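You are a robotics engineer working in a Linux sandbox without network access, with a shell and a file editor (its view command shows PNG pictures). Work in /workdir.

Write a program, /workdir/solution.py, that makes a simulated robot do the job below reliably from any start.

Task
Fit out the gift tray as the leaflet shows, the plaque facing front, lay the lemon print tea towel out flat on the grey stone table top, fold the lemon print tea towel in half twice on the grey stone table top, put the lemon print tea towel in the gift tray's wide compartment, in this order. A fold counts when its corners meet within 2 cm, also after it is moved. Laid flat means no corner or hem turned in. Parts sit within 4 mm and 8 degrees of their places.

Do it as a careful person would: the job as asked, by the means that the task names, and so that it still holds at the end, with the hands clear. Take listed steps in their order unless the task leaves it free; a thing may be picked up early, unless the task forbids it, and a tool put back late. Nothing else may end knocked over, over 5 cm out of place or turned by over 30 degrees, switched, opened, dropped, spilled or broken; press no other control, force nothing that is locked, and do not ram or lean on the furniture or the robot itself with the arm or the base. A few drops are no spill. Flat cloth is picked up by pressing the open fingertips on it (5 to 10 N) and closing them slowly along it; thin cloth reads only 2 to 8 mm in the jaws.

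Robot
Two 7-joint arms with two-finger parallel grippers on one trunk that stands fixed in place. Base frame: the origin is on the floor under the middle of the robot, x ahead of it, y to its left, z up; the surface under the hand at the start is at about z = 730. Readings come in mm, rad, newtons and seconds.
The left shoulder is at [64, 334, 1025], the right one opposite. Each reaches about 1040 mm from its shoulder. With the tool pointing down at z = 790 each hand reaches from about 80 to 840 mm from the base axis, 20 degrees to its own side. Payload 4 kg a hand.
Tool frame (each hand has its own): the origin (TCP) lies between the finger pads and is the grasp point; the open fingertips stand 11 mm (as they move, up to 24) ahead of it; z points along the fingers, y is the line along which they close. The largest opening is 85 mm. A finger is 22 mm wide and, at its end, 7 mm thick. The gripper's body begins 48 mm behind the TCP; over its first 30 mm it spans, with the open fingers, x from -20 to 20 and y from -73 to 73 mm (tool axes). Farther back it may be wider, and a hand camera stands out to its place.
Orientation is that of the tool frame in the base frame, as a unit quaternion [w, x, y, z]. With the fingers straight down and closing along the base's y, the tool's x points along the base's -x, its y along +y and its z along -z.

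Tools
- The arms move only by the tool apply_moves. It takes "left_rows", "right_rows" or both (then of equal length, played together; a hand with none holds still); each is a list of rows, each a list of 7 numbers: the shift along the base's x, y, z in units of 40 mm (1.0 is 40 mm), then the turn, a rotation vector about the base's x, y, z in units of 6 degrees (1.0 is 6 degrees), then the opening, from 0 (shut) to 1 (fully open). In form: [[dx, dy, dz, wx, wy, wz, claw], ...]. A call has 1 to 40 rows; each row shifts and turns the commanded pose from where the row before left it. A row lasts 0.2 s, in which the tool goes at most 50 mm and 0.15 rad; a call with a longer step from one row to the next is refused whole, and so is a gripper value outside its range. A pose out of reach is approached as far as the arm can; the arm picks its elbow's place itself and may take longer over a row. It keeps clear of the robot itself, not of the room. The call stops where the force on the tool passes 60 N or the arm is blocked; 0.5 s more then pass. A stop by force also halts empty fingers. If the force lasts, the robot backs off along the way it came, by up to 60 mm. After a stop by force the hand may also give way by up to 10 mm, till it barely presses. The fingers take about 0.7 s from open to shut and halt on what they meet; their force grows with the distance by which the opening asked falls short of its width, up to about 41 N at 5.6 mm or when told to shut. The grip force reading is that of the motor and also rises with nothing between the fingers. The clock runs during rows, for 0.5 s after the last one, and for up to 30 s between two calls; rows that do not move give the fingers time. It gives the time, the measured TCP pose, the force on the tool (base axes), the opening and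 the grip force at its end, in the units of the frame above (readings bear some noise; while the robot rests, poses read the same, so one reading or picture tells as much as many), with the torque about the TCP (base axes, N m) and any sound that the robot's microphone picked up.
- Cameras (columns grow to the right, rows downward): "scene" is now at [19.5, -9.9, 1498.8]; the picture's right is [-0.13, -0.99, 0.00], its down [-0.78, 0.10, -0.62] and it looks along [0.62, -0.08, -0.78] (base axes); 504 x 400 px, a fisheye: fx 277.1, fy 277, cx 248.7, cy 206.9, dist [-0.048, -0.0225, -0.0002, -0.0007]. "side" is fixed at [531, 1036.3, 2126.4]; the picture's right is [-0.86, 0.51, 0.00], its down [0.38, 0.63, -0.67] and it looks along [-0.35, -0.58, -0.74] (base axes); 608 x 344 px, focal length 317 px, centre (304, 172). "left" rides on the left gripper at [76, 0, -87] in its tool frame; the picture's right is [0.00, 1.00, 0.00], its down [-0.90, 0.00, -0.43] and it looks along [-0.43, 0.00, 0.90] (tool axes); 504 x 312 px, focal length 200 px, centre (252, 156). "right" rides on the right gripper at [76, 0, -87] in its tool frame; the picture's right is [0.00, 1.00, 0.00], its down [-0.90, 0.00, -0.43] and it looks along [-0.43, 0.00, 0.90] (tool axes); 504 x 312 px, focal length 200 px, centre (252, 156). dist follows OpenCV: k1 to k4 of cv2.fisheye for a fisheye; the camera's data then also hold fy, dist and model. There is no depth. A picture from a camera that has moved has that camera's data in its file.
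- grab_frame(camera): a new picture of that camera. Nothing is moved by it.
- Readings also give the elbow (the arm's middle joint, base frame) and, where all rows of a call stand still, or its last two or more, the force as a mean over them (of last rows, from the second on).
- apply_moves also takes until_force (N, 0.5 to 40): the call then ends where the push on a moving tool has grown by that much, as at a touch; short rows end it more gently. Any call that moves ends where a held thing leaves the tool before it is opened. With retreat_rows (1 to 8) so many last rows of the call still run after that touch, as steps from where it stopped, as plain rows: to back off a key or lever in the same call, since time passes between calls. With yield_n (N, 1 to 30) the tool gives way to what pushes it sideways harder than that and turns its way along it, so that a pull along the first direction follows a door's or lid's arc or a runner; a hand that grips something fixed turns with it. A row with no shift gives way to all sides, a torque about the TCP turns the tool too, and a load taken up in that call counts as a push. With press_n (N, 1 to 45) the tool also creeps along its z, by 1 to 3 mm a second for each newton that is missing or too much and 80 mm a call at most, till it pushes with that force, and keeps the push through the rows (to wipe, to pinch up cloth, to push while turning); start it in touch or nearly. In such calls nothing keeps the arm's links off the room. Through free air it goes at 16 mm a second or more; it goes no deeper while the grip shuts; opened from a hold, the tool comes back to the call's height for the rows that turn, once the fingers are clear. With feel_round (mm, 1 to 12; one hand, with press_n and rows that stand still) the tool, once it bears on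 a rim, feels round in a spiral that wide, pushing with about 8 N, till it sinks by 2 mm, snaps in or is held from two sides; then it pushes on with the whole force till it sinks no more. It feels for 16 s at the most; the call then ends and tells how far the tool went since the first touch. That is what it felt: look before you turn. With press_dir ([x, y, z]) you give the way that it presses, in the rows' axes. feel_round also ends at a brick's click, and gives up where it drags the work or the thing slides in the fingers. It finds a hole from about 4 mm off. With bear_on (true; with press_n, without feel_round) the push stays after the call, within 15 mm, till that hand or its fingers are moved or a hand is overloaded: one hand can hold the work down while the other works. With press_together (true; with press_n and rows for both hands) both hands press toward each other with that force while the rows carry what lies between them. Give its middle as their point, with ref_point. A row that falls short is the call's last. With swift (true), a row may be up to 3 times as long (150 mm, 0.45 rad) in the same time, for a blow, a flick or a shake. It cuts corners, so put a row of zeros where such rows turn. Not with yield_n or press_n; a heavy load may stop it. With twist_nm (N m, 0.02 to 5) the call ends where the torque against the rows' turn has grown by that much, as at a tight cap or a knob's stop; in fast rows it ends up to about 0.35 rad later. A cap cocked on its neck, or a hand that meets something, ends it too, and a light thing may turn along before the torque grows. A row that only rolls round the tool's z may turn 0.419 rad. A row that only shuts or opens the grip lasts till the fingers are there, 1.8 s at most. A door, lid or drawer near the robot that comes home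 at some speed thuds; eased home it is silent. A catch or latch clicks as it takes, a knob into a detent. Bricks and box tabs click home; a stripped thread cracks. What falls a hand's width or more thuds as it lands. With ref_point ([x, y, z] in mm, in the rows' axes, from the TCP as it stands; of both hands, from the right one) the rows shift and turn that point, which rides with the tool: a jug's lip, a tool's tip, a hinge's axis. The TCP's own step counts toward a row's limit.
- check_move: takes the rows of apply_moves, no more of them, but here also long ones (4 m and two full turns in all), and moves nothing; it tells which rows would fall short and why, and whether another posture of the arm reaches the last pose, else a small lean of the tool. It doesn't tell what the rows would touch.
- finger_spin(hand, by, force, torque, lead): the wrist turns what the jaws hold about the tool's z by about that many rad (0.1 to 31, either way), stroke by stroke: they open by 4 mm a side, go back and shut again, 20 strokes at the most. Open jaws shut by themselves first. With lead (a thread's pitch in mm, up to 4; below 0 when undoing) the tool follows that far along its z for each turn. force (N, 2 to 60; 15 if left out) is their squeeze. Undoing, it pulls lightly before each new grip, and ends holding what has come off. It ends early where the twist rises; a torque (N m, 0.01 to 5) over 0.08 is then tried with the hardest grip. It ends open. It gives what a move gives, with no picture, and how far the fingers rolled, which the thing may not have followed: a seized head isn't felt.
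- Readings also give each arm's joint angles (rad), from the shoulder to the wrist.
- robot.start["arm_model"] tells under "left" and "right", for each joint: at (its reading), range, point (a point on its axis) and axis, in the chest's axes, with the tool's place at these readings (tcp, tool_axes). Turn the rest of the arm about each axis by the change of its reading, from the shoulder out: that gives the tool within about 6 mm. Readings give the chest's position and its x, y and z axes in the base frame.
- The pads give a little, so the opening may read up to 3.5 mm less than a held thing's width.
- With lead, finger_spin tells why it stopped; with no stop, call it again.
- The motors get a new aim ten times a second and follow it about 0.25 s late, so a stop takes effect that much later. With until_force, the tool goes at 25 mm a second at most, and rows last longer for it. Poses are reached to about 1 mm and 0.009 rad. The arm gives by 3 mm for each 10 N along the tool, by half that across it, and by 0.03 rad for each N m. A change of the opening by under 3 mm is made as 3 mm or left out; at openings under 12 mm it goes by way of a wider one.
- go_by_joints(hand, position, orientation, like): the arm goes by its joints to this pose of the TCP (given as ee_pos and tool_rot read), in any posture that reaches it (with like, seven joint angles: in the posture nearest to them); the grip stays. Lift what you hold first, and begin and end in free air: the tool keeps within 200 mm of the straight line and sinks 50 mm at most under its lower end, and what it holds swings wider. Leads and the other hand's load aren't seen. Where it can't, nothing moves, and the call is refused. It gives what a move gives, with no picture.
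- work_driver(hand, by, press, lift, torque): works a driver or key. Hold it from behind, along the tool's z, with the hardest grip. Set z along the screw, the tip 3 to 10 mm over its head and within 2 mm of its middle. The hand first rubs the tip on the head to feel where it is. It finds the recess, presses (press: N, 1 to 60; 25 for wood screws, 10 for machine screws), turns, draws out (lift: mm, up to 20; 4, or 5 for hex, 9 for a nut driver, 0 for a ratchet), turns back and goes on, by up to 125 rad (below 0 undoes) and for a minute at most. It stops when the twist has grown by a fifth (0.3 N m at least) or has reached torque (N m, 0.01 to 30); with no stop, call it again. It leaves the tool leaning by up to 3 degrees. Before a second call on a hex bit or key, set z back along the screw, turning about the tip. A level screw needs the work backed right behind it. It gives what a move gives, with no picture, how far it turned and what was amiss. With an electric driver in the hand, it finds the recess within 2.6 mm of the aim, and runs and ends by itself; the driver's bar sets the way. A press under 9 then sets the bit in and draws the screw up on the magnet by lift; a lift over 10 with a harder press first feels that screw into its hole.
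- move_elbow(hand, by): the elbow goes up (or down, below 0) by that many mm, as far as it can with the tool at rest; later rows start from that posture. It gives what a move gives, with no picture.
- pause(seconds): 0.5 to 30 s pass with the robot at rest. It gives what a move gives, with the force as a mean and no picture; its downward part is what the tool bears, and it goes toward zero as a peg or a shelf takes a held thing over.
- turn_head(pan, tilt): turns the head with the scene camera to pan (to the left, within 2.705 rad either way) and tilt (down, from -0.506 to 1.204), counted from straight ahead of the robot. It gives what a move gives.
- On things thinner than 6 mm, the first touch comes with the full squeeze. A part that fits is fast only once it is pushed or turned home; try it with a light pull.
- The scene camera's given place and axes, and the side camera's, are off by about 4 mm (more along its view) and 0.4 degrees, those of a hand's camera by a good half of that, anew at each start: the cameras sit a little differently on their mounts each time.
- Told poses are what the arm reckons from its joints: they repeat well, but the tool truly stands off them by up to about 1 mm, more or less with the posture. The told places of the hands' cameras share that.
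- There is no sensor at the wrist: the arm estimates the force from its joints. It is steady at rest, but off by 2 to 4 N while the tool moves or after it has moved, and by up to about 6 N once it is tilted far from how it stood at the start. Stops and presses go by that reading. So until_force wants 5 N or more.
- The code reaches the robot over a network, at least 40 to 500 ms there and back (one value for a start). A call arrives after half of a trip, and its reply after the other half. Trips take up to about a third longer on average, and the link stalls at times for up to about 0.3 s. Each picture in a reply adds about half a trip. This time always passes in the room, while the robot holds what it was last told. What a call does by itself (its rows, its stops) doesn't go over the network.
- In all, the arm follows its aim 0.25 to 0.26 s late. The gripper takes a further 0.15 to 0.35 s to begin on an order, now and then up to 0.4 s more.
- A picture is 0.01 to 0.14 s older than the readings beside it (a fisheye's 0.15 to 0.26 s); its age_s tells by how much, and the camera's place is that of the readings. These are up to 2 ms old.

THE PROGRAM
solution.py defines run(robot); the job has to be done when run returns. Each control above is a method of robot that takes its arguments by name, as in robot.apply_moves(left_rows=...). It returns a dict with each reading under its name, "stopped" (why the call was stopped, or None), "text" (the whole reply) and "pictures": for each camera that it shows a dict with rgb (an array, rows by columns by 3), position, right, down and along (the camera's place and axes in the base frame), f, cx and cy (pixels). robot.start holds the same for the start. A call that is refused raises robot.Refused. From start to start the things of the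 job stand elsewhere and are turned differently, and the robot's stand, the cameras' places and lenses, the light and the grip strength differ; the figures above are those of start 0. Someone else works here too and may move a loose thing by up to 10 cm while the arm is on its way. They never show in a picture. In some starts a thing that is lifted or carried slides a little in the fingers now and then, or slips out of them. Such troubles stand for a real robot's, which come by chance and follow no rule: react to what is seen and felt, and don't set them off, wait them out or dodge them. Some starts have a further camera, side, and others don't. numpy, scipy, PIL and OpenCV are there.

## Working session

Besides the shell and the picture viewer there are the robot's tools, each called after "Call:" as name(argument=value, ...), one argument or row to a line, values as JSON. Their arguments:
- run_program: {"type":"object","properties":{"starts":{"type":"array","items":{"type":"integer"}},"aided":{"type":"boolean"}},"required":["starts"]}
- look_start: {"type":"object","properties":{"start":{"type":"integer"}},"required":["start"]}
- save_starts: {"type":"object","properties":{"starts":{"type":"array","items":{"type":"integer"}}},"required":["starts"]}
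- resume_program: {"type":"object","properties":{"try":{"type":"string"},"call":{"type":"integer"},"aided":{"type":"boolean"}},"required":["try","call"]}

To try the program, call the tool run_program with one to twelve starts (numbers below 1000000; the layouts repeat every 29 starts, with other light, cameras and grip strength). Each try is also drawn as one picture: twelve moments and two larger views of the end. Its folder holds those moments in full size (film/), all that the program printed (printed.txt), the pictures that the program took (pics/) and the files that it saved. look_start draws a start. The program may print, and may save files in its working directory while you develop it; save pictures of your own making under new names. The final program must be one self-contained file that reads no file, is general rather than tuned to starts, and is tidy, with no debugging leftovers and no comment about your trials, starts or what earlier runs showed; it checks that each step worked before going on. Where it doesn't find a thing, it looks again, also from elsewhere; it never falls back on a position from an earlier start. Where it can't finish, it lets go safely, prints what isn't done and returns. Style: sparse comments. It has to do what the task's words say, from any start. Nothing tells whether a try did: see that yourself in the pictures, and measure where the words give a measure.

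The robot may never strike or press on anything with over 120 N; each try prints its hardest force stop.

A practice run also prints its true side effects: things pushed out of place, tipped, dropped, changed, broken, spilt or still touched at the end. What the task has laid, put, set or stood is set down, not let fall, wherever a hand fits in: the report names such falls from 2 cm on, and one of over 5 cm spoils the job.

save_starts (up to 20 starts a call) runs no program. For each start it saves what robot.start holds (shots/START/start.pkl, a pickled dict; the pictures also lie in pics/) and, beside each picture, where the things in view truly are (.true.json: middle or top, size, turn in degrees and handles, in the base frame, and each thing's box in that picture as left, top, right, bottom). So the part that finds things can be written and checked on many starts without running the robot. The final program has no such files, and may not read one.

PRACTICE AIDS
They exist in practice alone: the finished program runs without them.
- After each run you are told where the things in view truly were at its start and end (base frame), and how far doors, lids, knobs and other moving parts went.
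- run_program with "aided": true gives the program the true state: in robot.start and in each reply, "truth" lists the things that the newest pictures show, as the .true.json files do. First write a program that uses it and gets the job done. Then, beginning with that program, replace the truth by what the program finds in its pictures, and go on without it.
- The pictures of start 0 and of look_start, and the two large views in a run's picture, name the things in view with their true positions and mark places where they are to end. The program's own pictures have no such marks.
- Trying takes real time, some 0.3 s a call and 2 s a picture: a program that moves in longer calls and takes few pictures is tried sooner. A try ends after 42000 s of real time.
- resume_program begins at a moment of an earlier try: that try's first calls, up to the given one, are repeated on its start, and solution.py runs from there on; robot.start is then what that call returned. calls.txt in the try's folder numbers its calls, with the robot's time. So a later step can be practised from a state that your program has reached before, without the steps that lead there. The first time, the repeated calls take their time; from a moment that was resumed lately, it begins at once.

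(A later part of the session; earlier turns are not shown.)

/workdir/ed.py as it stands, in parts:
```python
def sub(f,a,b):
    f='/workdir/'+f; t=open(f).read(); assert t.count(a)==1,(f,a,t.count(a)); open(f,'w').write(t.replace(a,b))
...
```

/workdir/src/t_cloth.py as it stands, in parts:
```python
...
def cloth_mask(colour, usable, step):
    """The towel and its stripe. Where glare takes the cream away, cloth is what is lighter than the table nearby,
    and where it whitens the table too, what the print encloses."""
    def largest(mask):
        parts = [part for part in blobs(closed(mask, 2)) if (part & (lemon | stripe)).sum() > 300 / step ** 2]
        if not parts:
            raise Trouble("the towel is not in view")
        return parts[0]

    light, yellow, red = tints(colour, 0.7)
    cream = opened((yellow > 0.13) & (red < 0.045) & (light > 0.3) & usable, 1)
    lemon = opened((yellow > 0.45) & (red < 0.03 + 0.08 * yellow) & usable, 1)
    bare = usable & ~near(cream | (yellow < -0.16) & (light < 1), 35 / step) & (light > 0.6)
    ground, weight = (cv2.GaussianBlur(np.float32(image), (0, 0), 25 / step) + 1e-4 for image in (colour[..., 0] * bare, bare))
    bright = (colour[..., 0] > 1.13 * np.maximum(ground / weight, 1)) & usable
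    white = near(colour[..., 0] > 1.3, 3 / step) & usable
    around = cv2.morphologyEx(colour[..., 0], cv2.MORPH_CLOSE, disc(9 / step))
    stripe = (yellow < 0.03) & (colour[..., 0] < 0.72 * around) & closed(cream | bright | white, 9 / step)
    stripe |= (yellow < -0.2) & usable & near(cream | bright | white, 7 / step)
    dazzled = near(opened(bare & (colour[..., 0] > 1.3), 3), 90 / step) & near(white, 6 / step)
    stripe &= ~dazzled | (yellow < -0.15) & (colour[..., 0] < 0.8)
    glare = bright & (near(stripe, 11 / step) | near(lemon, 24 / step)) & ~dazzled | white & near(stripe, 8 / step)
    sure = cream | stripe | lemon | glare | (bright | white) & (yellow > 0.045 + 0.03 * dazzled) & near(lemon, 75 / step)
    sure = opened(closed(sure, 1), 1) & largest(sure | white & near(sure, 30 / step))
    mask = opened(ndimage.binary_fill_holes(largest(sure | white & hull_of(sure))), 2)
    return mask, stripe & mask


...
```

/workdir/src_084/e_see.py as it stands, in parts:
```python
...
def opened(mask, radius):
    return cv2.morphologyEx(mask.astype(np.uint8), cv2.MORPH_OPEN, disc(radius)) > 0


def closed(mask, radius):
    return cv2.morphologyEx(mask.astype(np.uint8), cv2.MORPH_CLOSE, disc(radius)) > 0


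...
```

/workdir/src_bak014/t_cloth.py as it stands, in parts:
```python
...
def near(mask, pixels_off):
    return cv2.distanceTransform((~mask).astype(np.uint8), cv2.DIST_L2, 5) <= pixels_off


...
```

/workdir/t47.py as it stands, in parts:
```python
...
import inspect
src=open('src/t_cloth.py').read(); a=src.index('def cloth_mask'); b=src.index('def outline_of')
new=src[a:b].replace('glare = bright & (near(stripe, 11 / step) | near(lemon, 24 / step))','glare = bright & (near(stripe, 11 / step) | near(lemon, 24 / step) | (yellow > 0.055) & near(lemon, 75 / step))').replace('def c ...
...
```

```bash
cd /workdir; cat src/u_towel.py
```

```text
PINCH, CRIMP, RIDGE = 50.0, 40.0, 19.0


def closing(opening):
    """Claw values that shut slowly, and at the last in one step."""
    return np.minimum(np.r_[opening, np.linspace(opening, 11, int(opening / 4.5)), 0, 0, 0], opening) / JAW


def drape(start, end, hang):
    """(ahead, height) for fingertips that draw what hangs under them over the table till it lies."""
    drag = end - start - hang
    return [(start, hang + 50), (start + 5, hang + 22), (start + max(0.8 * drag + 8, 70), hang - 22),
            (end - 0.5 * hang, 0.48 * hang), (end - 40, 32), (end - 12, 14), (end, 5)]


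def sweep(end, flap):
    """The last of a drape with a flap ahead of the fingers: back while that comes down, then on again."""
    return [(end - 0.35 * flap, flap + 14), (end - 0.9 * flap - 10, 0.62 * flap), (end - 1.5 * flap - 12, 8), (end, 7)]


class Lift:
    """Both hands go up from their pinches, swing round, and follow a path (ahead, height) in a frame."""

    def __init__(self, tips, yaws, swing, place, path):
        self.tips, self.yaws, self.swing, self.place, self.path = tips, yaws, swing, place, path
        self.top = place.out([path[0][0], 0, path[0][1]])
        self.middle = (tips["left"] + tips["right"]) / 2

    def stops(self, span, centres):
        arms = {h: tip - self.middle if span is None else unit(tip - self.middle) * span / 2 for h, tip in self.tips.items()}
        return {h: [(centre + turn(UP, turned) @ arms[h], self.yaws[h] + turned, UPRIGHT) for centre, turned in centres] for h in HANDS}

    def rise(self, span=None, shares=(0.05, 0.35, 0.65, 0.95, 1)):
        return self.stops(span, [(self.middle + t * (self.top - self.middle) * UP, 0) for t in shares])

    def onward(self, span=None):
        way = at(self.top - self.middle, 0)
        shares = np.sin(np.linspace(0, np.pi / 2, int(max(norm(way) / 19, abs(self.swing) / 4.5, 3)))) ** 2
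        centres = [(self.top - (1 - t) * way, t * self.swing) for t in shares]
        centres += [(self.place.out([ahead, 0, height]), self.swing) for ahead, height in self.path[:1] * 7 + self.path]
        return self.stops(span, centres)


class Clother(Slider):
    """Pinches, carries and lays down cloth."""

    def front(self, u, shift=0.0, low=60.0, high=345.0, yaw=0.0):
        """A place on the table in front of the robot, as far as these bounds along the table allow."""
        return self.table.inner([u, np.clip(self.table.into([460, 0, 0])[1] + shift, low, high), 0], yaw)

    @property
    def bed(self):
        return self.front(230)

    def wait(self, h):
        """Holds a hand up beside the bed, over the table."""
        spot = self.bed.out([60, SIDE[h] * 340, 300])
        self.travel(h, *self.holding(h, spot, self.arm[h].azimuth(spot)), self.floor() + 200, JAW)

    def cloth_in(self, pics, anywhere=False):
        sheet = Sheet(self.table, (-40, -340), (620, 640), 1.5)
        allowed = (self.room(sheet.points + 2 * UP) > 0) | (self.table.into(sheet.points)[..., 0] < 1) | anywhere
        return Cloth(sheet, *sheet.draw([unburnt(pic) for pic in pics], 3), allowed)

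    def cloth_seen(self, h, target, distance, yaws, whole=True):
        """Looks at the towel from above; from further places too if the whole is wanted and some is not clear."""
        pics, cloth = [], None
        for attempt in range(4):
            pics.append(self.look(h, target, distance, yaws))
            try:
                cloth = self.cloth_in(pics)
            except Trouble:
                target = self.bed.out([0, 220 * (-1) ** attempt, 0])
                continue
            rim = near(cloth.mask, 4) & (cloth.depth < 6)
            hidden = rim & (~cloth.seen | (cloth.sheet.glare(cloth.colour) > 1.17) & (attempt == 0))
            if hidden.sum() < 25 or not whole:
                break
            target = self.bed.into(cloth.sheet.points[blobs(hidden)[0]].mean(0))
            target = self.bed.out(np.clip(target, [-110, -220, 0], [210, 160, 0]))
        if cloth is None:
            raise Trouble("the towel is not found")
        return cloth

    def view_bed(self, target=None, distance=440.0):
        self.withdraw()
        self.wait("left")
        return self.cloth_seen("right", self.bed.origin if target is None else target, distance, self.bed.yaw + np.array([0, -15, 15]))

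    def holding(self, h, tip, yaw, lean=UPRIGHT, level=False):
        """The pose with the fingertips at a point; level keeps both tips equally high."""
        R = joined(yaw, lean)
        p, R = self.arm[h].eased(tip, R, TIP, R[:, 1] if level else None, 50 if level else 76)
        if not level and tip[2] < self.floor() + 12:
            even = self.holding(h, tip, yaw, R[:, 1] * (R[:, 1] @ lean), True)
            if self.arm[h].strain(*even) < 0.8 and even[1][2, 0] > -0.5:
                return even
        low = p[2] + TIP * R[2, 2] - 11 * abs(R[2, 0]) - 7 * abs(R[2, 1]) - self.floor()
        return p + max(0, -low) * UP, R

    def tip(self, h):
        p, R = self.aim[h]
        return p + TIP * R[:, 2]

    def yaw(self, h):
        return split(self.aim[h][1])[0]

    def pinch_cost(self, h, tip, yaw, opening=PINCH):
        p, R = self.holding(h, at(tip, self.floor()), yaw, level=True)
        if R[2, 0] < -0.5:
            return np.inf, (p, R)
        return self.cost(h, p, R, opening, room=15) + 3 * (1 + R[2, 2]), (p, R)

    def aside(self, h, p, R):
        """A pose above this one and off to the hand's own side, clear of the other arm."""
        tip = at(p + TIP * R[:, 2], self.floor() + 110) + [0, 110 * SIDE[h], 0]
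        return self.dodged(h, *self.holding(h, tip, split(R)[0]))

    def approach(self, poses, opening, gap=20.0):
        crowded = len(poses) == 2 and self.apart(poses) < 140 and max(norm(self.pos(h) - p) for h, (p, _) in poses.items()) > 70
        for h, (p, R) in poses.items():
            stop = self.aside(h, p, R) if crowded else (p + gap * UP, R)
            self.travel(h, *stop, self.floor() + 130 * (norm(self.pos(h) - p) > 70), opening)
            self.raise_elbow(h, 25 if crowded else 60)
        if crowded and self.move({h: [(p + z * UP, R) for z in (90, gap)] for h, (p, R) in poses.items()}):
            raise Trouble("the hands do not get to the towel together")

    def withdraw(self):
        if self.apart(self.aim) < 140:
            self.move({h: [self.aside(h, *self.aim[h])] for h in HANDS})

    def stand_on(self, poses, opening):
        self.approach(poses, opening, 28)
        for h, (p, _) in poses.items():
            self.touch(h, p - 14 * UP)

    def pinch(self, poses, opening):
        self.stand_on(poses, opening)
        self.gather(poses, opening)

    def gather(self, poses, opening):
        """Shuts the fingers along the cloth; folds that spring out of them do not matter."""
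        for attempt in range(3):
            with suppress(Slipped):
                return self.play({h: [(at(p, self.aim[h][0][2]), R, claw) for claw in closing(opening)] for h, (p, R) in poses.items()},
                                 press_n=8, press_dir=DOWN)
            opening = min(map(self.width, poses))

    def let_go(self, hands, opening=PINCH, rise=90.0):
        with suppress(Slipped):
            self.grip(hands, opening, rows=2)
        with suppress(Slipped):
            self.move({h: [(self.aim[h][0] + z * UP, None) for z in (15, rise)] for h in hands}, step=25)

    def paired(self, stops):
        """Poses for both hands at their stops, leant apart as far as is needed to keep the arms clear of each other."""
        sideways = 3 * ramp(stops[0][0][2] - self.floor(), 50, 150)
        axis, options = left_of(unit(unit(stops[0][0] - stops[1][0]) + [0, sideways, 0])), []
        for angle in np.radians(range(0, 28, 3)):
            poses = {h: self.holding(h, tip, yaw, lean + SIDE[h] * angle * axis) for h, (tip, yaw, lean) in zip(HANDS, stops)}
            options.append((self.apart(poses), poses))
            if options[-1][0] > 38:
                break
        return max(options, key=lambda option: option[0])[1]

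    def posed(self, ways):
        if len(ways) == 1:
            return {h: [self.holding(h, *stop) for stop in way] for h, way in ways.items()}
        pairs = [self.paired(stops) for stops in zip(ways["left"], ways["right"])]
        return {h: [poses[h] for poses in pairs] for h in HANDS}

    def carry(self, ways, step=30.0, **options):
        """Moves fingertips that hold cloth through lists of (point, yaw, lean)."""
        stopped = self.move(self.posed(ways), step=step, **options)
        if min(self.width(h) for h in ways) < 0.4:
            raise Slipped("the towel slips out of the fingers")
        if stopped and not options:
            raise Trouble("the arms do not get through with the towel: " + stopped)
        return stopped

    def way_cost(self, ways):
        """Counts strain, lack of room, and how far the hands have to lean otherwise than wanted, most of all near the table."""
        poses, cost = self.posed(ways), 0
        for h in HANDS:
            for (p, R), (tip, yaw, lean) in zip(poses[h], ways[h]):
                off = (1 - R[:, 2] @ joined(yaw, lean)[:, 2]) * (12 if tip[2] < self.floor() + 60 else 2)
                cost = max(cost, self.cost(h, p, R, 10, room=15 - 11 * bool(lean.any())) + off)
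        gap = min(self.apart(dict(zip(HANDS, pair))) for pair in zip(*poses.values()))
        return cost + (np.inf if gap < 25 else max(0, 1 - gap / 60))

    def best_lift(self, pairs, lays, span=None):
        """The easiest way to lift by one of these pairs of points and to lay down by one of these (frame, path), with its cost.
        A pair's first point comes to lie on the frame's left."""
        lifts, best = [], (np.inf, None)
        for pair, hands in product(pairs, (HANDS, HANDS[::-1])):
            tips, ridge = dict(zip(hands, pair)), heading(pair[0] - pair[1])
            for sides in ((0, 180), (180, 180), (0, 0), (180, 0)):
                yaws = dict(zip(hands, ridge + np.array(sides)))
                costs, poses = zip(*(self.pinch_cost(h, tips[h], yaws[h]) for h in HANDS))
                for rank, (place, path) in enumerate(lays if self.apart(dict(zip(HANDS, poses))) > 20 else []):
                    lift = Lift(tips, yaws, wrap(place.yaw + 90 - ridge), place, path)
                    ways = {h: lift.rise()[h][1:3] + way[:1] + way[::-4] for h, way in lift.onward(span).items()}
                    twist = max(abs(wrap(yaw - self.arm[h].azimuth(p))) for h in HANDS for p, yaw, _ in ways[h])
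                    lifts.append((sum(costs) + rank / 20 + (twist / 140) ** 8 + 20 * (twist > 150) + abs(lift.swing) / 300, lift, ways))
        for cost, lift, ways in sorted(lifts, key=lambda option: option[0]):
            if cost < best[0]:
                best = min(best, (cost + self.way_cost(ways), lift), key=lambda option: option[0])
        return best

    def pinch_both(self, lift, openings, shear=0.0):
        """Pinches with both hands, and anew with one that holds too little. Jaws set askew take a shear out of the cloth."""
        hands = HANDS[::-1]
        for opening in openings:
            skew = np.clip(np.degrees(shear / (opening + 7)), -15, 15)
            self.pinch({h: self.pinch_cost(h, lift.tips[h], lift.yaws[h] - skew)[1] for h in hands}, opening)
            hands = [h for h in hands if self.width(h) < 1.5]
            if not hands:
                return
            self.let_go(hands, opening, rise=28)
        raise Trouble("the fingers get no hold on the towel")

    def draw_out(self, h):
        """Lifts what one hand holds and draws it out along the table."""
        arm, tip, place = self.arm[h], self.tip(h), self.front(190, yaw=90 * SIDE[h])
        free = [ahead for ahead in range(-230, 231, 10) if self.room(place.out([ahead, 0, 2])) > 60 or abs(ahead) < 100]
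        out, twist = at(tip - arm.shoulder, 0), np.clip(wrap(self.yaw(h) - arm.azimuth(tip)), -120, 120)
        stops = [at(tip + t * unit(out) * max(400 - norm(out), 0), max(tip[2], self.floor() + z)) for t, z in ((0, 40), (0.3, 200), (1, 430))]
        stops += [place.out([ahead, 0, z]) for ahead, z in drape(free[0], free[-1], free[-1] - free[0] - 60)]
        self.carry({h: [(p, arm.azimuth(p) + twist, UPRIGHT) for p in stops]}, 40)
        self.let_go([h])

    def holders(self):
        self.aim = {h: self.pose(h) for h in HANDS}
        return [h for h in HANDS if 0.4 < self.width(h) < 20]

    def put_down(self):
        """Sets down whatever cloth a hand still holds."""
        self.holders()
        low = [h for h in HANDS if self.tip(h)[2] < self.floor() + 160 and self.room(at(self.tip(h), self.floor())) > 30]
        if low:
            with suppress(Slipped):
                self.move({h: [(self.pos(h) - max(self.tip(h)[2] - self.floor() - 25, 0) * UP, None)] for h in low}, step=25)
            self.let_go(low)
        if len(self.holders()) == 1:
            with suppress(Trouble):
                h, = self.holders()
                self.wait(other(h))
                self.draw_out(h)
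        tips = {h: self.tip(h) for h in self.holders()}
        if tips:
            middle = self.bed.into(np.mean(list(tips.values()), 0))
            shift, high = self.bed.R @ (np.clip(middle, -60, 60) - middle), max(middle[2], 220)
            with suppress(Trouble):
                self.carry({h: [(at(tip + t * shift, self.floor() + z), self.yaw(h), UPRIGHT) for t, z in ((0, high), (1, high), (1, 25))]
                            for h, tip in tips.items()})
            self.let_go(list(tips))


class Spreader(Clother):
    """Spreads the towel: hung from a line near one end, as on a clothesline, it is drawn over the table and laid down."""

    def has_room(self, place, behind, length, width):
        """Whether a cloth lies on the table there, with nothing in its way from this far behind its middle."""
        lying = self.table.into(place.out(grid_of((-length / 2, length / 2), (-width / 2, width / 2), (0,))))
        swept = place.out(grid_of(np.linspace(-behind, length / 2, 9), np.linspace(-width / 2, width / 2, 7), (2,)))
        return lying[:, 0].min() > 15 and lying[:, 1].max() < TABLE_HALF - 20 and self.room(swept, ("tray", "board", "leaflet")).min() > 12

    def lays(self, line):
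        held = max(line.flap, 30)
        start, end = -line.length / 2 - 75, line.length / 2 - held
        path = drape(start, end, line.length - held - RIDGE)
        if line.flap:
            path = [stop for stop in path if stop[1] > line.flap + 10] + sweep(end, line.flap - RIDGE)
        yaws = (90, -90) if line.length == LONG else (0, 180)
        places = [self.front(240 if yaw == 0 else 205, shift, yaw=yaw) for shift in (0, 50, -50, 100) for yaw in yaws]
        return [(place, path) for place in places if self.has_room(place, -start, line.length, line.width)][:6]

    def next_lay(self, cloth, flip):
        """The best line that both hands reach and the lift by it, if there is one."""
        best = (np.inf, None)
        for line in sorted([*cloth.hem_lines(), *cloth.tip_lines(PINCH)], key=lambda line: line.cost)[:8]:
            if flip:
                line.flip()
            if line.cost + 0.5 < best[0]:
                cost, lift = self.best_lift(line.pairs, self.lays(line), line.width - 2 * INSET)
                best = min(best, (line.cost + cost / 2, (line, lift)), key=lambda option: option[0])
        return best[1]

    def lay_anew(self, line, lift):
        self.pinch_both(lift, (PINCH, 58))
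        self.carry(lift.rise(), 40)
        span, whole = norm(np.subtract(*line.ends)), line.width - 2 * INSET - 3
        if span < whole - 5:
            taut = self.carry(lift.rise(whole, shares=(1,)), 10, until_force=7)
            span = norm(self.tip("left") - self.tip("right")) - 5 * bool(taut)
        self.carry(lift.onward(span))
        self.let_go(HANDS)

    def smooth(self, slack, ends):
        """Draws a pleat out, if both hands reach it, with shut fingers that slide on the cloth once it is taut."""
        pull, options = unit(ends[0] - ends[1]) * (slack / 2 + 7), []
        for hands, sides in product((HANDS, HANDS[::-1]), product((90, -90), repeat=2)):
            ways = {h: [(at(end + t * sense * pull, self.floor()), heading(pull) + side, UPRIGHT) for t in (0, 1)]
                    for h, end, sense, side in zip(hands, ends, (1, -1), sides)}
            twist = sum(abs(wrap(way[0][1] - self.arm[h].azimuth(way[0][0]))) for h, way in ways.items())
            options.append((self.way_cost(ways) + twist / 400, ways))
        cost, ways = min(options, key=lambda option: option[0])
        if cost == np.inf:
            return False
        poses = self.posed(ways)
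        self.stand_on({h: poses[h][0] for h in HANDS[::-1]}, 0)
        self.move({h: [self.aim[h], (self.aim[h][0] + b[0] - a[0], b[1])] for h, (a, b) in poses.items()}, step=6, press_n=6, press_dir=DOWN)
        self.move({h: [(self.aim[h][0] + 70 * UP, None)] for h in HANDS}, step=25)
        return True

    def loosen(self, cloth):
        """Hangs the towel from one hand and draws it out along the table."""
        options = []
        for nook, h, side in product(cloth.tips, HANDS, range(0, 360, 45)):
            yaw = heading(nook.inward) + side
            tip = cloth.room_for(nook.tip, direction(yaw + 90), PINCH)
            cost, pose = self.pinch_cost(h, tip, yaw)
            twist = wrap(yaw - self.arm[h].azimuth(tip))
            options.append((cost + norm(tip - nook.tip) / 30 + (twist / 90) ** 2 - 2 * nook.true, h, pose))
        cost, h, pose = min(options, key=lambda option: option[0])
        if cost == np.inf:
            raise Lost("the towel lies out of reach")
        self.park(other(h), 30)
        self.pinch({h: pose}, PINCH)
        self.draw_out(h)

    def mitre(self, pic, place):
        """Where the hems at a corner would meet, and how far behind that, along the diagonal, the cloth begins."""
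        sheet = Sheet(place, (-45, -130), (150, 130), 1)
        cloth = Cloth(sheet, *sheet.draw([unburnt(pic)], 2), self.room(sheet.points + 2 * UP, ("tray", "board")) > 0)
        x, y, _ = place.into(cloth.outline).T
        hems = [(x - side * y)[(abs(side * y - 36) < 22) & (x < 95)] for side in (1, -1)]
        if not all(map(len, hems)):
            raise Trouble("the corner is not in view")
        a, b = (np.percentile(hem, 25) for hem in hems)
        return place.out([(a + b) / 2, (b - a) / 2, 0]), x[abs(y) < 42].min() - (a + b) / 2

    def curl(self, place):
        """Looks at a corner from outside, where it seems the blunter the more it stands up."""
        hands = HANDS if self.bed.into(place.origin)[1] > 0 else HANDS[::-1]
        for (back, swing), h in product(((115, 0), (115, 28), (115, -28), (115, 55), (115, -55), (50, 0), (0, 0)), hands):
            with suppress(Trouble):
                yaw = place.yaw + swing
                view = h, place.origin - back * direction(yaw), 185, yaw + np.array([90, -90])
                if norm((self.view_pose(*view)[0] - self.arm[other(h)].shoulder)[:2]) > 190:
                    self.park(other(h), 30)
                    return self.mitre(self.look(*view), place)
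        return place.origin, 0.0

    def crimp(self, tip, inward, stroke):
        """Strokes a standing corner out and pinches it, so that its crease is bent the other way."""
        spot, options = tip + (CRIMP / 2 + 11) * inward, []
        for h, yaw in product(HANDS, heading(inward) + np.array([90, -90])):
            cost, pose = self.pinch_cost(h, spot, yaw, CRIMP)
            options.append((cost + (wrap(yaw - self.arm[h].azimuth(spot)) / 150) ** 2, h, pose))
        cost, h, (p, R) = min(options, key=lambda option: option[0])
        if cost < np.inf:
            self.park(other(h), 30)
            self.stand_on({h: (p + stroke * inward, R)}, CRIMP)
            p = at(p, self.aim[h][0][2])
            self.move({h: [(p + 4 * UP + s * inward, R) for s in (stroke, 0)]}, step=8)
            self.touch(h, p - 10 * UP)
            self.gather({h: (p, R)}, CRIMP)
            self.let_go([h], CRIMP)
            self.crimped.append(tip)

    def uncurl(self, place):
        """Tells whether this corner lies flat in the end. One that curls under only gets worse by crimping."""
        last = np.inf
        for most in (10, 13, 14, 14):
            tip, blunt = self.curl(place)
            if blunt < most or blunt > last + 2:
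                break
            self.crimp(tip, place.R[:, 0], max(2 * blunt + 5, 35))
            last = blunt
        return blunt < most

    def spread(self):
        """Where a corner stays turned in, the towel is laid on its other face, so that the fingers get at that corner."""
        best = idle = pulls = stale = flips = 0
        for attempt in range(40):
            cloth, slack, self.crimped = self.view_bed(), 10 + attempt / 5 + 3 * pulls, []
            try:
                if cloth.is_smooth(slack) and (cloth.shows_all(17) or flips):
                    flat = all(map(self.uncurl, sorted(cloth.mitres(), key=lambda place: -place.origin[1])))
                    cloth, stale = self.view_bed(), stale if flat else 2
                    if cloth.is_smooth(slack + 4) and cloth.shows_all(12) and (flat or attempt > 30):
                        return cloth
                if cloth.is_open() and pulls < 3 and not cloth.is_smooth(slack) and self.smooth(*cloth.gathers()):
                    pulls += 1
                    continue
                share, pulls = cloth.area / (LONG * SHORT), 0
                best, idle = (share, 0) if share > min(best + 0.05, 0.72) else (best, idle + 1)
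                flip = share > 0.72 and stale == 2
                stale, flips = (stale + 1) % 3 * (share > 0.72), flips + flip
                lay = idle < 1 + (share > 0.31) + (len(cloth.corners) > 2) and self.next_lay(cloth, flip)
                if lay:
                    self.lay_anew(*lay)
                else:
                    best = 0
                    self.loosen(cloth)
            except Lost:
                raise
            except Trouble:
                self.put_down()
        raise Lost("the towel does not come to lie flat")
```

```bash
cd /workdir; sed -n 1,50p src_084/t_cloth.py; cat xy.py; cat x31.py; ls runs | tail -14; ls runs/084_start217 | head -20; ls runs/084_start217/pics | head -8
```

```text
LONG, SHORT = 450.0, 314.0
STITCH, STRIPE, INSET, FLAP = 3.0, 14.0, 17.0, 53.0


def left_of(d):
    return np.cross(UP, d)


def unburnt(pic):
    """The picture with what is too bright for the camera counted as very bright."""
    colour = pic["colour"].copy()
    burnt = pic["rgb"][..., :2].min(-1) >= 249
    colour[burnt] *= np.maximum(1.35 / colour[burnt, :1], 1)
    return dict(pic, colour=colour)


def cloth_mask(colour, usable, step):
    """The towel and its stripe. Where glare takes the cream away, cloth is what is lighter than the table nearby."""
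    light, yellow, red = tints(colour, 0.7)
    cream = opened((yellow > 0.13) & (red < 0.045) & (light > 0.3) & usable, 1)
    lemon = opened((yellow > 0.45) & (red < 0.03 + 0.08 * yellow) & usable, 1)
    bare = (usable & ~near(cream | (yellow < -0.16), 35 / step) & (light > 0.6)).astype(np.float32)
    ground = cv2.GaussianBlur(colour[..., 0] * bare, (0, 0), 25 / step) + 1e-4
    ground /= cv2.GaussianBlur(bare, (0, 0), 25 / step) + 1e-4
    bright = (colour[..., 0] > 1.13 * np.maximum(ground, 1)) & usable
    around = cv2.morphologyEx(colour[..., 0], cv2.MORPH_CLOSE, disc(9 / step))
    stripe = (yellow < 0.03) & (colour[..., 0] < 0.72 * around) & closed(cream | bright, 9 / step)
    stripe |= (yellow < -0.2) & usable & near(cream | bright, 7 / step)
    glare = bright & (near(stripe, 11 / step) | near(lemon, 24 / step) | (yellow > 0.045) & near(lemon, 75 / step))
    parts = [b for b in blobs(closed(cream | stripe | lemon | glare, 2)) if (b & lemon).sum() > 300 / step ** 2]
    if not parts:
        raise Trouble("the towel is not in view")
    mask = opened(ndimage.binary_fill_holes(parts[0]), 2)
    return mask, stripe & mask


def outline_of(sheet, mask):
    """Evenly spaced points round a mask, with the mask to their left."""
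    rim = max(cv2.findContours(mask.astype(np.uint8), cv2.RETR_EXTERNAL, cv2.CHAIN_APPROX_NONE)[0], key=len)
    line = sheet.point(ndimage.gaussian_filter1d(rim[:, 0, ::-1].astype(float), 1.5, axis=0, mode="wrap"))
    if np.cross(line, np.roll(line, -1, 0))[:, 2].sum() < 0:
        line = line[::-1]
    line = np.vstack([line, line[:1]])
    arc = np.r_[0, np.cumsum(np.linalg.norm(np.diff(line, axis=0), axis=1))]
    return np.stack([np.interp(np.arange(0, arc[-1], STITCH), arc, line[:, i]) for i in range(3)], 1)


class Nook:
I=lambda v:str(np.round(np.nan_to_num(v,posinf=99)).astype(int).tolist()).replace(' ','')
def sides(c): q=c.squared(); return I([norm(q[i]-q[(i+1)%4]) for i in range(4)])
class Late(Exception): pass
class Y(Dev):
    limit=6000; verbose=0; stage=''
    def snap(s,m,cams=(),fr=None):
        for h in cams: s.frame(h)
        fr=fr or s.pack
        P('  ',m,'c=%d'%len(LOG),gaps(s)[-1] if s.stage=='stow' else '',I(fr.into(cor(s))),I([fr.into(s.pos(h)+TIP*s.rot(h)[:,2]) for h in HANDS]),*[s.width(h) for h in HANDS])
    def unwind(s,h,limit=1.6):
        j=s.joints(h); n=len(LOG); super().unwind(h,limit)
        if len(LOG)>n: P('UNWIND',h,limit,n,L(j),L(s.joints(h)))
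    def next_lay(s,c,f):
        if time.time()-T0>s.limit: raise Late
        if f: P('   FLIP')
        return super().next_lay(c,f)
    def pinch_both(s,lift,o,shear=0):
        if shear: P('   shear %.0f'%shear)
        super().pinch_both(lift,o,shear)
    def named(s,name,f,*a):
        s.stage=name
        try: return f(*a)
        except Trouble as e: P('X',name,str(e)[:130]); raise
        finally: s.stage=''
    def first_fold(s,*a): return s.named('f1',super().first_fold,*a)
    def second_fold(s,*a): return s.named('f2',super().second_fold,*a)
    def stow(s,*a): return s.named('stow',super().stow,*a)
    def take_out(s): P('TAKE OUT'); return s.named('out',super().take_out)
    def trace(s,flap,h,*a):
        s.tracer=h; super().trace(flap,h,*a); s.tracer=None; s.snap('traced',(h,))
    tracer=None
    def move(s,*a,**k):
        r=super().move(*a,**k)
        if s.tracer and s.verbose: s.snap('.',(s.tracer,))
        return r
    def unroll(s,h,*a):
        s.snap('unroll',HANDS if s.verbose else (h,)); super().unroll(h,*a)
    def folded(s,size,*a):
        try: return super().folded(size,*a)
        finally:
            c=s.last; two=size==QUARTERED
            P('FOLD%d'%(1+two),sides(c),'%.2f'%(c.area/c.box()[1].prod()),*[I(c.recess(k)) for k in (0,3)[two:]],'gap',gaps(s)[-1] if two else I(gaps(s)[:2]),'c=%d'%len(LOG))
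    def view_tray(s):
        c,off=super().view_tray(); k=np.linalg.norm(c.quad()-s.tray.out([-141,-128,0]),axis=1).argmin()
        P('TRAY %.2f'%(off[c.mask]<(103,136)).all(1).mean(),sides(c),I(c.recess(k)),'gap',gaps(s)[-1],I(s.tray.into(cor(s))),round(tw(s)['top_z']-730),'c=%d'%len(LOG)); return c,off
    def curl(s,place):
        r=super().curl(place); C=cor(s); k=np.linalg.norm(C-place.origin,axis=1).argmin(); s.k=k
        P('   curl%d %.1f true'%(k,r[1]),I(Place(r[0],place.yaw).into(C[k])),'c=%d'%len(LOG)); return r
    def crimp(s,tip,inward,k):
        super().crimp(tip,inward,k); P('   crimp ->',I(Place(tip,heading(inward)).into(cor(s)[s.k])))
    def has_all(s,flap,h):
        r=super().has_all(flap,h); P('   has_all',r,s.width(h),'c=%d'%(len(LOG)-1)); return r
@guarded
def run(robot):
    g=Y(robot)
    try:
        g.fit_out(); P('TOWEL'); g.clear_bed(); g.towel=1
    except Trouble as e:
        P('TOWEL'); P('TRAY FAILED',e,'c=%d'%len(LOG)); return
    try: g.pack_towel(); P('STOWED c=%d r=%.0f'%(len(LOG),time.time()-T0))
    except (Trouble,Late) as e:
        P('FAILED',repr(e)); return
    try: g.tidy(); P('DONE c=%d r=%.0f'%(len(LOG),time.time()-T0))
    except Trouble as e: P('TIDY FAILED',e)
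    g.gaze(g.tray.origin); P('END gap',gaps(g)[-1],I(plc(thing(g,'wooden gift')).into(cor(g))))
083_start215
083_start216
084_start217
084_start218
084_start219
084_start220
084_start221
084_start222
084_start223
084_start224
084_start225
084_start226
084_start227
084_start228
calls.txt
cloth_01.png
cloth_02.png
cloth_03.png
cloth_04.png
cloth_05.png
cloth_06.png
cloth_07.png
cloth_08.png
cloth_09.png
cloth_10.png
cloth_11.png
film
film.png
log.pkl
out.txt
pics
printed.txt
solution.py
000_left.json
000_left.png
000_right.json
000_right.png
000_scene.json
000_scene.png
000_side.json
000_side.png
```

```bash
cd /workdir; cat t84.py t85.py t90.py t79.py t76.py
```

```text
from lib import *
D=pickle.load(open('checks.pkl','rb'))
def each(tag):
    for run,c,S,pics,C,m in D[tag]:
        g=Packer(Still(start(int(run.split('start')[1].split('_')[0])%29))); g.now=S['now']; g.aim={h:g.pose(h) for h in HANDS}
        g.set_table(Place(*S['table'])); g.set_tray(Place(*S['tray'])); g.set_board(Place(*S['board'])); g.pack='pack' in S and Place(*S['pack'])
        yield run[:3]+'_'+run.split('start')[1][:3],c,g,pics,C
def gap(C): return np.linalg.norm(C[:,None]-C,axis=2).max()
if __name__=='__main__':
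  for n,c,g,pics,C in each('FOLD2'):
    cl=g.cloth_in(pics); q=cl.squared(); fr=Place(at(q[3],730),heading(q[2]-q[3]))
    if gap(C)<45: print(n,c,'gap %2.0f %2.0f'%(gap(C),gap(C[:,:2])),'rec %2.0f'%norm(cl.recess(3)),L1((fr.into(C)*[1,-1,1])[np.argsort(C[:,2])]))
from t84 import *
def vertex(self,k):
    corner, after, _, before = np.roll(self.squared(), -k, 0)
    ways=unit([before - corner, after - corner]); s=np.arange(-10,75.)
    grid=np.stack(np.meshgrid(s,s,indexing='ij'),-1)
    stripe=self.sheet.sample(self.stripe,corner+grid@ways)
    best=[]
    # L-shaped match: both legs 22 mm long, any of a few angles
    legs=[]
    for ax in (0,1):
        l=[]
        for t in (-.3,-.15,0,.15,.3):
            d=ways[ax]+t*ways[1-ax]
            l.append(np.mean([self.sheet.sample(self.stripe,corner+grid@ways+r*d) for r in range(0,28,3)],0))
        legs.append(np.max(l,0))
    sc=np.minimum(*legs); ok=sc>min(0.8,sc.max()-.05)
    if sc.max()<.6: return np.array([99,99.]),stripe
    p=grid[ok]; v=p[p.sum(1)>p.sum(1).max()-2].mean(0)
    return v-13,stripe
def tray_cloth(g,pic):
    sheet = Sheet(g.tray, (-330, -260), (200, 260), 1.5)
    c=Cloth(sheet, *sheet.draw([unburnt(pic)], 12), True); return c,np.linalg.norm(c.quad() - g.tray.out([-141, -128, 0]), axis=1).argmin()
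if __name__=='__main__':
 for tag in ('FOLD2','TRAY'):
  R=[]
  for n,c,g,pics,C in each(tag):
    try: cl,k=(g.cloth_in(pics),3) if tag=='FOLD2' else tray_cloth(g,pics[-1])
    except Trouble: continue
    q=np.roll(cl.squared(),-k,0); W=unit([q[3]-q[0],q[1]-q[0]]); top=C[C[:,2].argmax()]
    v,_=vertex(cl,k)
    R.append((gap(C),'%s %d g%2.0f r%2.0f v%2.0f %s %s'%(n,c,gap(C),min(99,norm(cl.recess(k))),norm(v),L1(v),L1(np.r_[W@(top-q[0]),top[2]-730]))))
  R=[r[1] for r in sorted(R)]
  for i in range(0,len(R),2): print(*['%-52s'%r for r in R[i:i+2]])
from t85 import *
import t76
old={}; exec(''.join(open(f).read() for f in sorted(glob.glob('/workdir/src_084/[a-y]_*.py'))),old)
def burn(g,pic,level):
    rgb=pic['rgb'].astype(float); k=level/np.median((rgb/np.maximum(pic['colour'],1e-3))[...,1]); grey=np.median((rgb/np.maximum(pic['colour'],1e-3)).reshape(-1,3),0)*k
    new=np.clip(rgb*k,0,255).astype(np.uint8); return dict(pic,rgb=new,colour=(new/grey*max(1,level/255)).astype(np.float32))
def oldcloth(g,pics): return old['Clother'].cloth_in(g,pics)
def draw(cl,ref):
    im=np.clip(cl.colour*150,0,255).astype(np.uint8)[...,::-1].copy(); ix=lambda p:tuple(int(v) for v in np.round(cl.sheet.index(p)[::-1]))
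    for p in ref.outline: cv2.circle(im,ix(p),1,(0,160,0),-1)
    for p in cl.outline: cv2.circle(im,ix(p),1,(255,0,255),-1)
    i,j=np.clip(cl.sheet.index(ref.middle).astype(int)-[150,170],0,np.array(im.shape[:2])-[300,340]); return cv2.resize(im[i:i+300,j:j+340][::-1,::-1],None,fx=.72,fy=.72,interpolation=cv2.INTER_AREA)
if __name__=='__main__':
  S=[(n,c,g,p,t) for t in ('FOLD1','FOLD2') for n,c,g,p,C in each(t) if n[:3]>='082'][::3]; ims=[];labs=[]
  for n,c,g,pics,t in S:
    ref=oldcloth(g,pics); size=HALVED if t=='FOLD1' else QUARTERED; out=[]
    for level in (0,225,245,265,300):
        P=[burn(g,p,level) for p in pics] if level else pics; r=[]
        for f in (oldcloth,Packer.cloth_in):
            try: cl=f(g,P); r.append('%2d%s%2d'%(min(99,np.linalg.norm(cl.squared()-ref.squared(),axis=1).max()),'+' if cl.is_oblong(size,13) else '-',min(99,abs(norm(vertex(cl,3)[0])-norm(vertex(ref,3)[0])))))
            except Exception as e: r.append('  X  ')
        out.append('>'.join(r))
        if level in (225,245,300) and '-' in r[1] and ref.is_oblong(size,13): ims.append(draw(cl,ref)); labs.append('%s %d'%(n[4:],level))
    print(n[4:],t[-1],' | '.join(out))
  cv2.imwrite('v/b.png',mont(ims[:18],6,labs))
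from t76 import *
ims=[];labs=[]
for k,(c,g,cl,C) in enumerate(views('084_start220',lambda a,n:True)):
    if k in (0,1,3,12,15,25):
        im=np.clip(cl.colour*150,0,255).astype(np.uint8)[...,::-1].copy(); ix=lambda p:tuple(int(v) for v in np.round(cl.sheet.index(p)[::-1]))
        for p in cl.outline: cv2.circle(im,ix(p),1,(255,0,255),-1)
        j=int(np.clip(cl.sheet.index(C.mean(0))[1]-190,0,im.shape[1]-380)); ims.append(im[10:330,j:j+380][::-1,::-1]); labs.append('%d'%c); print(g.grey)
cv2.imwrite('v/b.png',mont(ims,3,labs))
from lib import *
import re
def views(run,cond):
    L=pickle.load(open(f'runs/{run}/log.pkl','rb')); last=0
    for l in open(f'runs/{run}/out.txt'):
        m=re.match(r'S(\d+)(.) a=([\d.]+) n=(\d).* c=(\d+)',l)
        if m:
            c=int(m[5]); fr=[i+1 for i in range(max(last,c-12),c) if L[i][0]=='grab_frame' and L[i][1]['camera']=='right' and 'state' in L[i][2]]; last=c
            if m[2]=='r' and cond(float(m[3]),int(m[4])):
                V=[towel_view(run,k) for k in fr]; V=[v for v in V if v[1]['position'][2]>1000]; g,_,C=V[-1]; yield c,g,g.cloth_in([v[1] for v in V]),C
if __name__=='__main__':
  ims=[];labs=[]
  for run in sys.argv[1:]:
    for c,g,cl,C in views(run,lambda a,n:a>.66 and n<4):
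        M=np.array([p.origin for p in cl.mitres()])
        print(run[-3:],c,'a%.2f n%d hem%.2f fill%.2f'%(cl.area/LONG/SHORT,len(cl.corners),cl.hemmed.mean(),cl.area/cl.box()[1].prod()),'OPEN %.0f'%cl.gathers()[0] if cl.is_open() else '',np.linalg.norm((M[:,None]-C)[...,:2],axis=2).min(1).round().astype(int))
        if cl.hemmed.mean()>.8:
            im=np.clip(cl.colour*150,0,255).astype(np.uint8)[...,::-1].copy(); ix=lambda p:tuple(int(v) for v in np.round(cl.sheet.index(p)[::-1]))
            for p in M: cv2.circle(im,ix(p),4,(0,0,255),2)
            for p in cl.gathers()[1]: cv2.circle(im,ix(p),4,(255,0,0),-1)
            k=int(np.clip(cl.sheet.index(cl.middle)[1]-190,0,im.shape[1]-380)); ims.append(cv2.resize(im[10:330,k:k+380][::-1,::-1],None,fx=.66,fy=.66,interpolation=cv2.INTER_AREA)); labs.append('%s %d %s'%(run[-3:],c,'O'*int(cl.is_open())))
  cv2.imwrite('v/b.png',mont(ims,6,labs))
```

```bash
cd /workdir; python3 - <<'E'
from ed import *
f='src/t_cloth.py'
sub(f,'''    white = near(colour[..., 0] > 1.3, 3 / step) & usable
''','''    burnt = colour[..., 0] > 1.3
    dazzled = near(opened(bare & burnt, 3), 90 / step) & near(burnt, 6 / step)
    white = dazzled & near(burnt, 3 / step) & usable
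''')
sub(f,'''    dazzled = near(opened(bare & (colour[..., 0] > 1.3), 3), 90 / step) & near(white, 6 / step)
''','')
sub(f,'''    sure = opened(closed(sure, 1), 1) & largest(sure | white & near(sure, 30 / step))
''','''    sure &= (~dazzled | opened(closed(sure, 1), 1)) & largest(sure | white & near(sure, 30 / step))
''')
E
time python3 t90.py; python3 t79.py
```

```text
193 1  0+ 0> 0+ 0 | 20+ 0>22+ 1 | 99- 0>99-99 | 99-99>99-19 | 99-99> 9- 0
196 1  0+ 0> 3+ 0 | 85-99> 6+ 1 | 89-99>99- 2 | 99-99>99- 1 | 99-99>99- 0
203 1  0- 0> 0- 0 |  8- 7> 1- 1 | 99-99>99-99 | 99-99>99-99 | 99-99> 7- 2
218 1  0- 0> 0- 0 | 50- 4>11+ 4 | 99- 3>99-99 | 98-99>99- 8 | 99-99>10+ 8
221 1  0+ 0> 0+ 0 |  2+ 2> 2+ 2 | 52- 1>99-99 | 99-99>58-99 | 99-99>99- 2
223 1  0+ 0> 0+ 0 | 37- 3>38- 4 | 99-99>99-99 | 99-99>99- 3 | 99-99> 7+ 0
226 1  0+ 0> 0+ 0 |  1+ 1>21+ 2 | 74-99>99-99 | 93-99>25- 3 | 99-99>85- 0
227 1  0+ 0> 0+ 0 |  5+ 0> 3+ 0 | 99-32>99-99 | 99-55>99-25 | 99-99>10+ 1
228 1  0+ 0> 2+ 0 | 43-99>47- 2 | 92-99>48- 3 | 99-99>99- 2 | 99-99>99- 1
196 2  0+ 0> 1+ 0 | 99-99> 9+ 7 | 99-99>99-99 | 99-99>64-11 | 99-99>99-10
217 2  0+ 0> 1+ 0 | 17+ 1> 3+ 3 | 99-99>99-99 | 99-99>83- 2 | 99-99>55-13
218 2  0+ 0> 0+ 0 | 38- 0>38- 0 | 99-35>99-99 | 99-99>99- 1 | 99-99>29- 3
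221 2  0+ 0> 0+ 0 | 45-99>21- 1 | 99-48>99-99 | 97-99>99- 7 | 99-99>11+10
222 2  0+ 0> 0+ 0 |  2+ 1> 3+ 0 | 99-99>99-99 | 99-99>99- 0 | 99-99>29- 9
224 2  0+ 0> 0+ 0 |  1+ 0> 1+ 1 | 31-99>99-99 | 99-23>99-15 | 99-99>99- 2
226 2  0+ 0> 0+ 0 |  1+ 0> 1+ 1 | 60- 8>99- 9 | 86-99>99-99 | 99-99>37- 2
227 2  0+ 0> 0+ 0 | 18+ 0>18+ 0 | 99-34>99-99 | 99-99>99-99 | 99-99>37- 7
{'scene': array([151., 147., 145.]), 'right': array([226., 224., 224.]), 'left': array([235., 234., 237.])}
{'scene': array([151., 147., 145.]), 'right': array([226., 224., 224.]), 'left': array([235., 234., 237.])}
{'scene': array([151., 147., 145.]), 'right': array([226., 224., 224.]), 'left': array([235., 234., 237.])}
{'scene': array([151., 147., 145.]), 'right': array([226., 224., 224.]), 'left': array([235., 234., 237.])}
{'scene': array([151., 147., 145.]), 'right': array([226., 224., 224.]), 'left': array([235., 234., 237.])}
{'scene': array([151., 147., 145.]), 'right': array([226., 224., 224.]), 'left': array([235., 234., 237.])}
real	1m26.034s
user	1m25.112s
sys	0m2.255s
```

View /workdir/v/b.png

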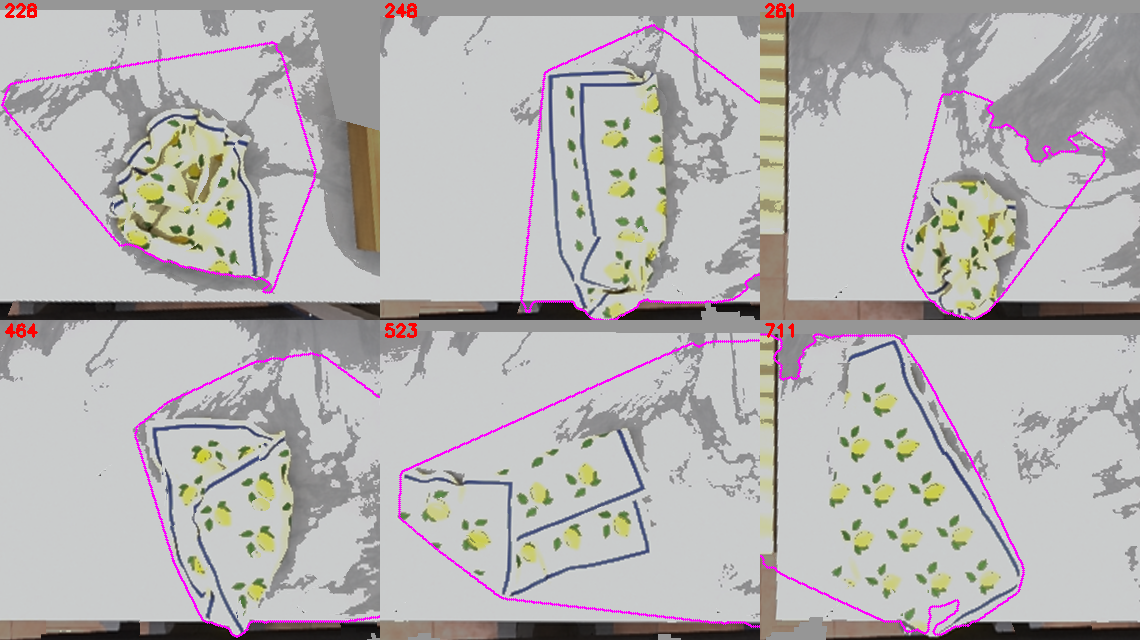

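```bash
cd /workdir; python3 - <<'E'
from ed import *
f='src/t_cloth.py'
sub(f,'''near(burnt, 6 / step)
''','''near(burnt, 12 / step)
''')
sub(f,'''    sure &= (~dazzled | opened(closed(sure, 1), 1)) & largest(sure | white & near(sure, 30 / step))
''','''    sure = np.where(near(dazzled, 30 / step), opened(closed(sure, 1), 1), sure)
    sure &= largest(sure | white & near(sure, 30 / step))
''')
E
python3 t79.py; cp v/b.png v/a.png; time python3 t90.py
```

```text
{'scene': array([151., 147., 145.]), 'right': array([226., 224., 224.]), 'left': array([235., 234., 237.])}
{'scene': array([151., 147., 145.]), 'right': array([226., 224., 224.]), 'left': array([235., 234., 237.])}
{'scene': array([151., 147., 145.]), 'right': array([226., 224., 224.]), 'left': array([235., 234., 237.])}
{'scene': array([151., 147., 145.]), 'right': array([226., 224., 224.]), 'left': array([235., 234., 237.])}
{'scene': array([151., 147., 145.]), 'right': array([226., 224., 224.]), 'left': array([235., 234., 237.])}
{'scene': array([151., 147., 145.]), 'right': array([226., 224., 224.]), 'left': array([235., 234., 237.])}
193 1  0+ 0> 0+ 0 | 20+ 0>22+ 1 | 99- 0> 9+ 2 | 99-99> 8+ 0 | 99-99> 9- 0
196 1  0+ 0> 3+ 0 | 85-99> 6+ 1 | 89-99> 7+ 2 | 99-99> 7+ 1 | 99-99> 7+ 1
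203 1  0- 0> 0- 0 |  8- 7> 1- 2 | 99-99>16- 1 | 99-99> 6- 1 | 99-99> 7- 2
218 1  0- 0> 0- 0 | 50- 4> 4- 4 | 99- 3> 9+10 | 98-99> 9+10 | 99-99>10+ 8
221 1  0+ 0> 0+ 0 |  2+ 2> 2+ 2 | 52- 1> 5+ 0 | 99-99> 8+ 1 | 99-99> 7+ 1
223 1  0+ 0> 0+ 0 | 37- 3>38- 4 | 99-99>10+ 0 | 99-99> 7+ 0 | 99-99> 7+ 0
226 1  0+ 0> 0+ 0 |  1+ 1>21+ 2 | 74-99> 4+ 2 | 93-99> 6+ 1 | 99-99> 6+ 0
227 1  0+ 0> 0+ 0 |  5+ 0> 2+ 0 | 99-32> 8+ 0 | 99-55>10+ 1 | 99-99>10+ 1
228 1  0+ 0> 2+ 0 | 43-99>47- 1 | 92-99>48- 0 | 99-99>16- 1 | 99-99>12+ 1
196 2  0+ 0> 1+ 0 | 99-99> 9+ 7 | 99-99>11+11 | 99-99>10+11 | 99-99>10+10
217 2  0+ 0> 1+ 0 | 17+ 1> 3+ 3 | 99-99>10+10 | 99-99>12+12 | 99-99>13-10
218 2  0+ 0> 0+ 0 | 38- 0>38- 0 | 99-35>26- 2 | 99-99>10+ 3 | 99-99>29- 3
221 2  0+ 0> 0+ 0 | 45-99>21- 1 | 99-48> 8+ 5 | 97-99>10+11 | 99-99>11+10
222 2  0+ 0> 0+ 0 |  2+ 1> 3+ 0 | 99-99>50- 2 | 99-99>21+ 1 | 99-99>29- 9
224 2  0+ 0> 0+ 0 |  1+ 0> 1+ 1 | 31-99> 2+ 1 | 99-23> 2+ 1 | 99-99> 8+ 7
226 2  0+ 0> 0+ 0 |  1+ 0> 1+ 1 | 60- 8> 3+ 1 | 86-99> 8+ 1 | 99-99> 6+ 1
227 2  0+ 0> 0+ 0 | 18+ 0>18+ 0 | 99-34>35- 2 | 99-99>38- 5 | 99-99>37- 7
real	1m28.576s
user	1m27.159s
sys	0m2.173s
```

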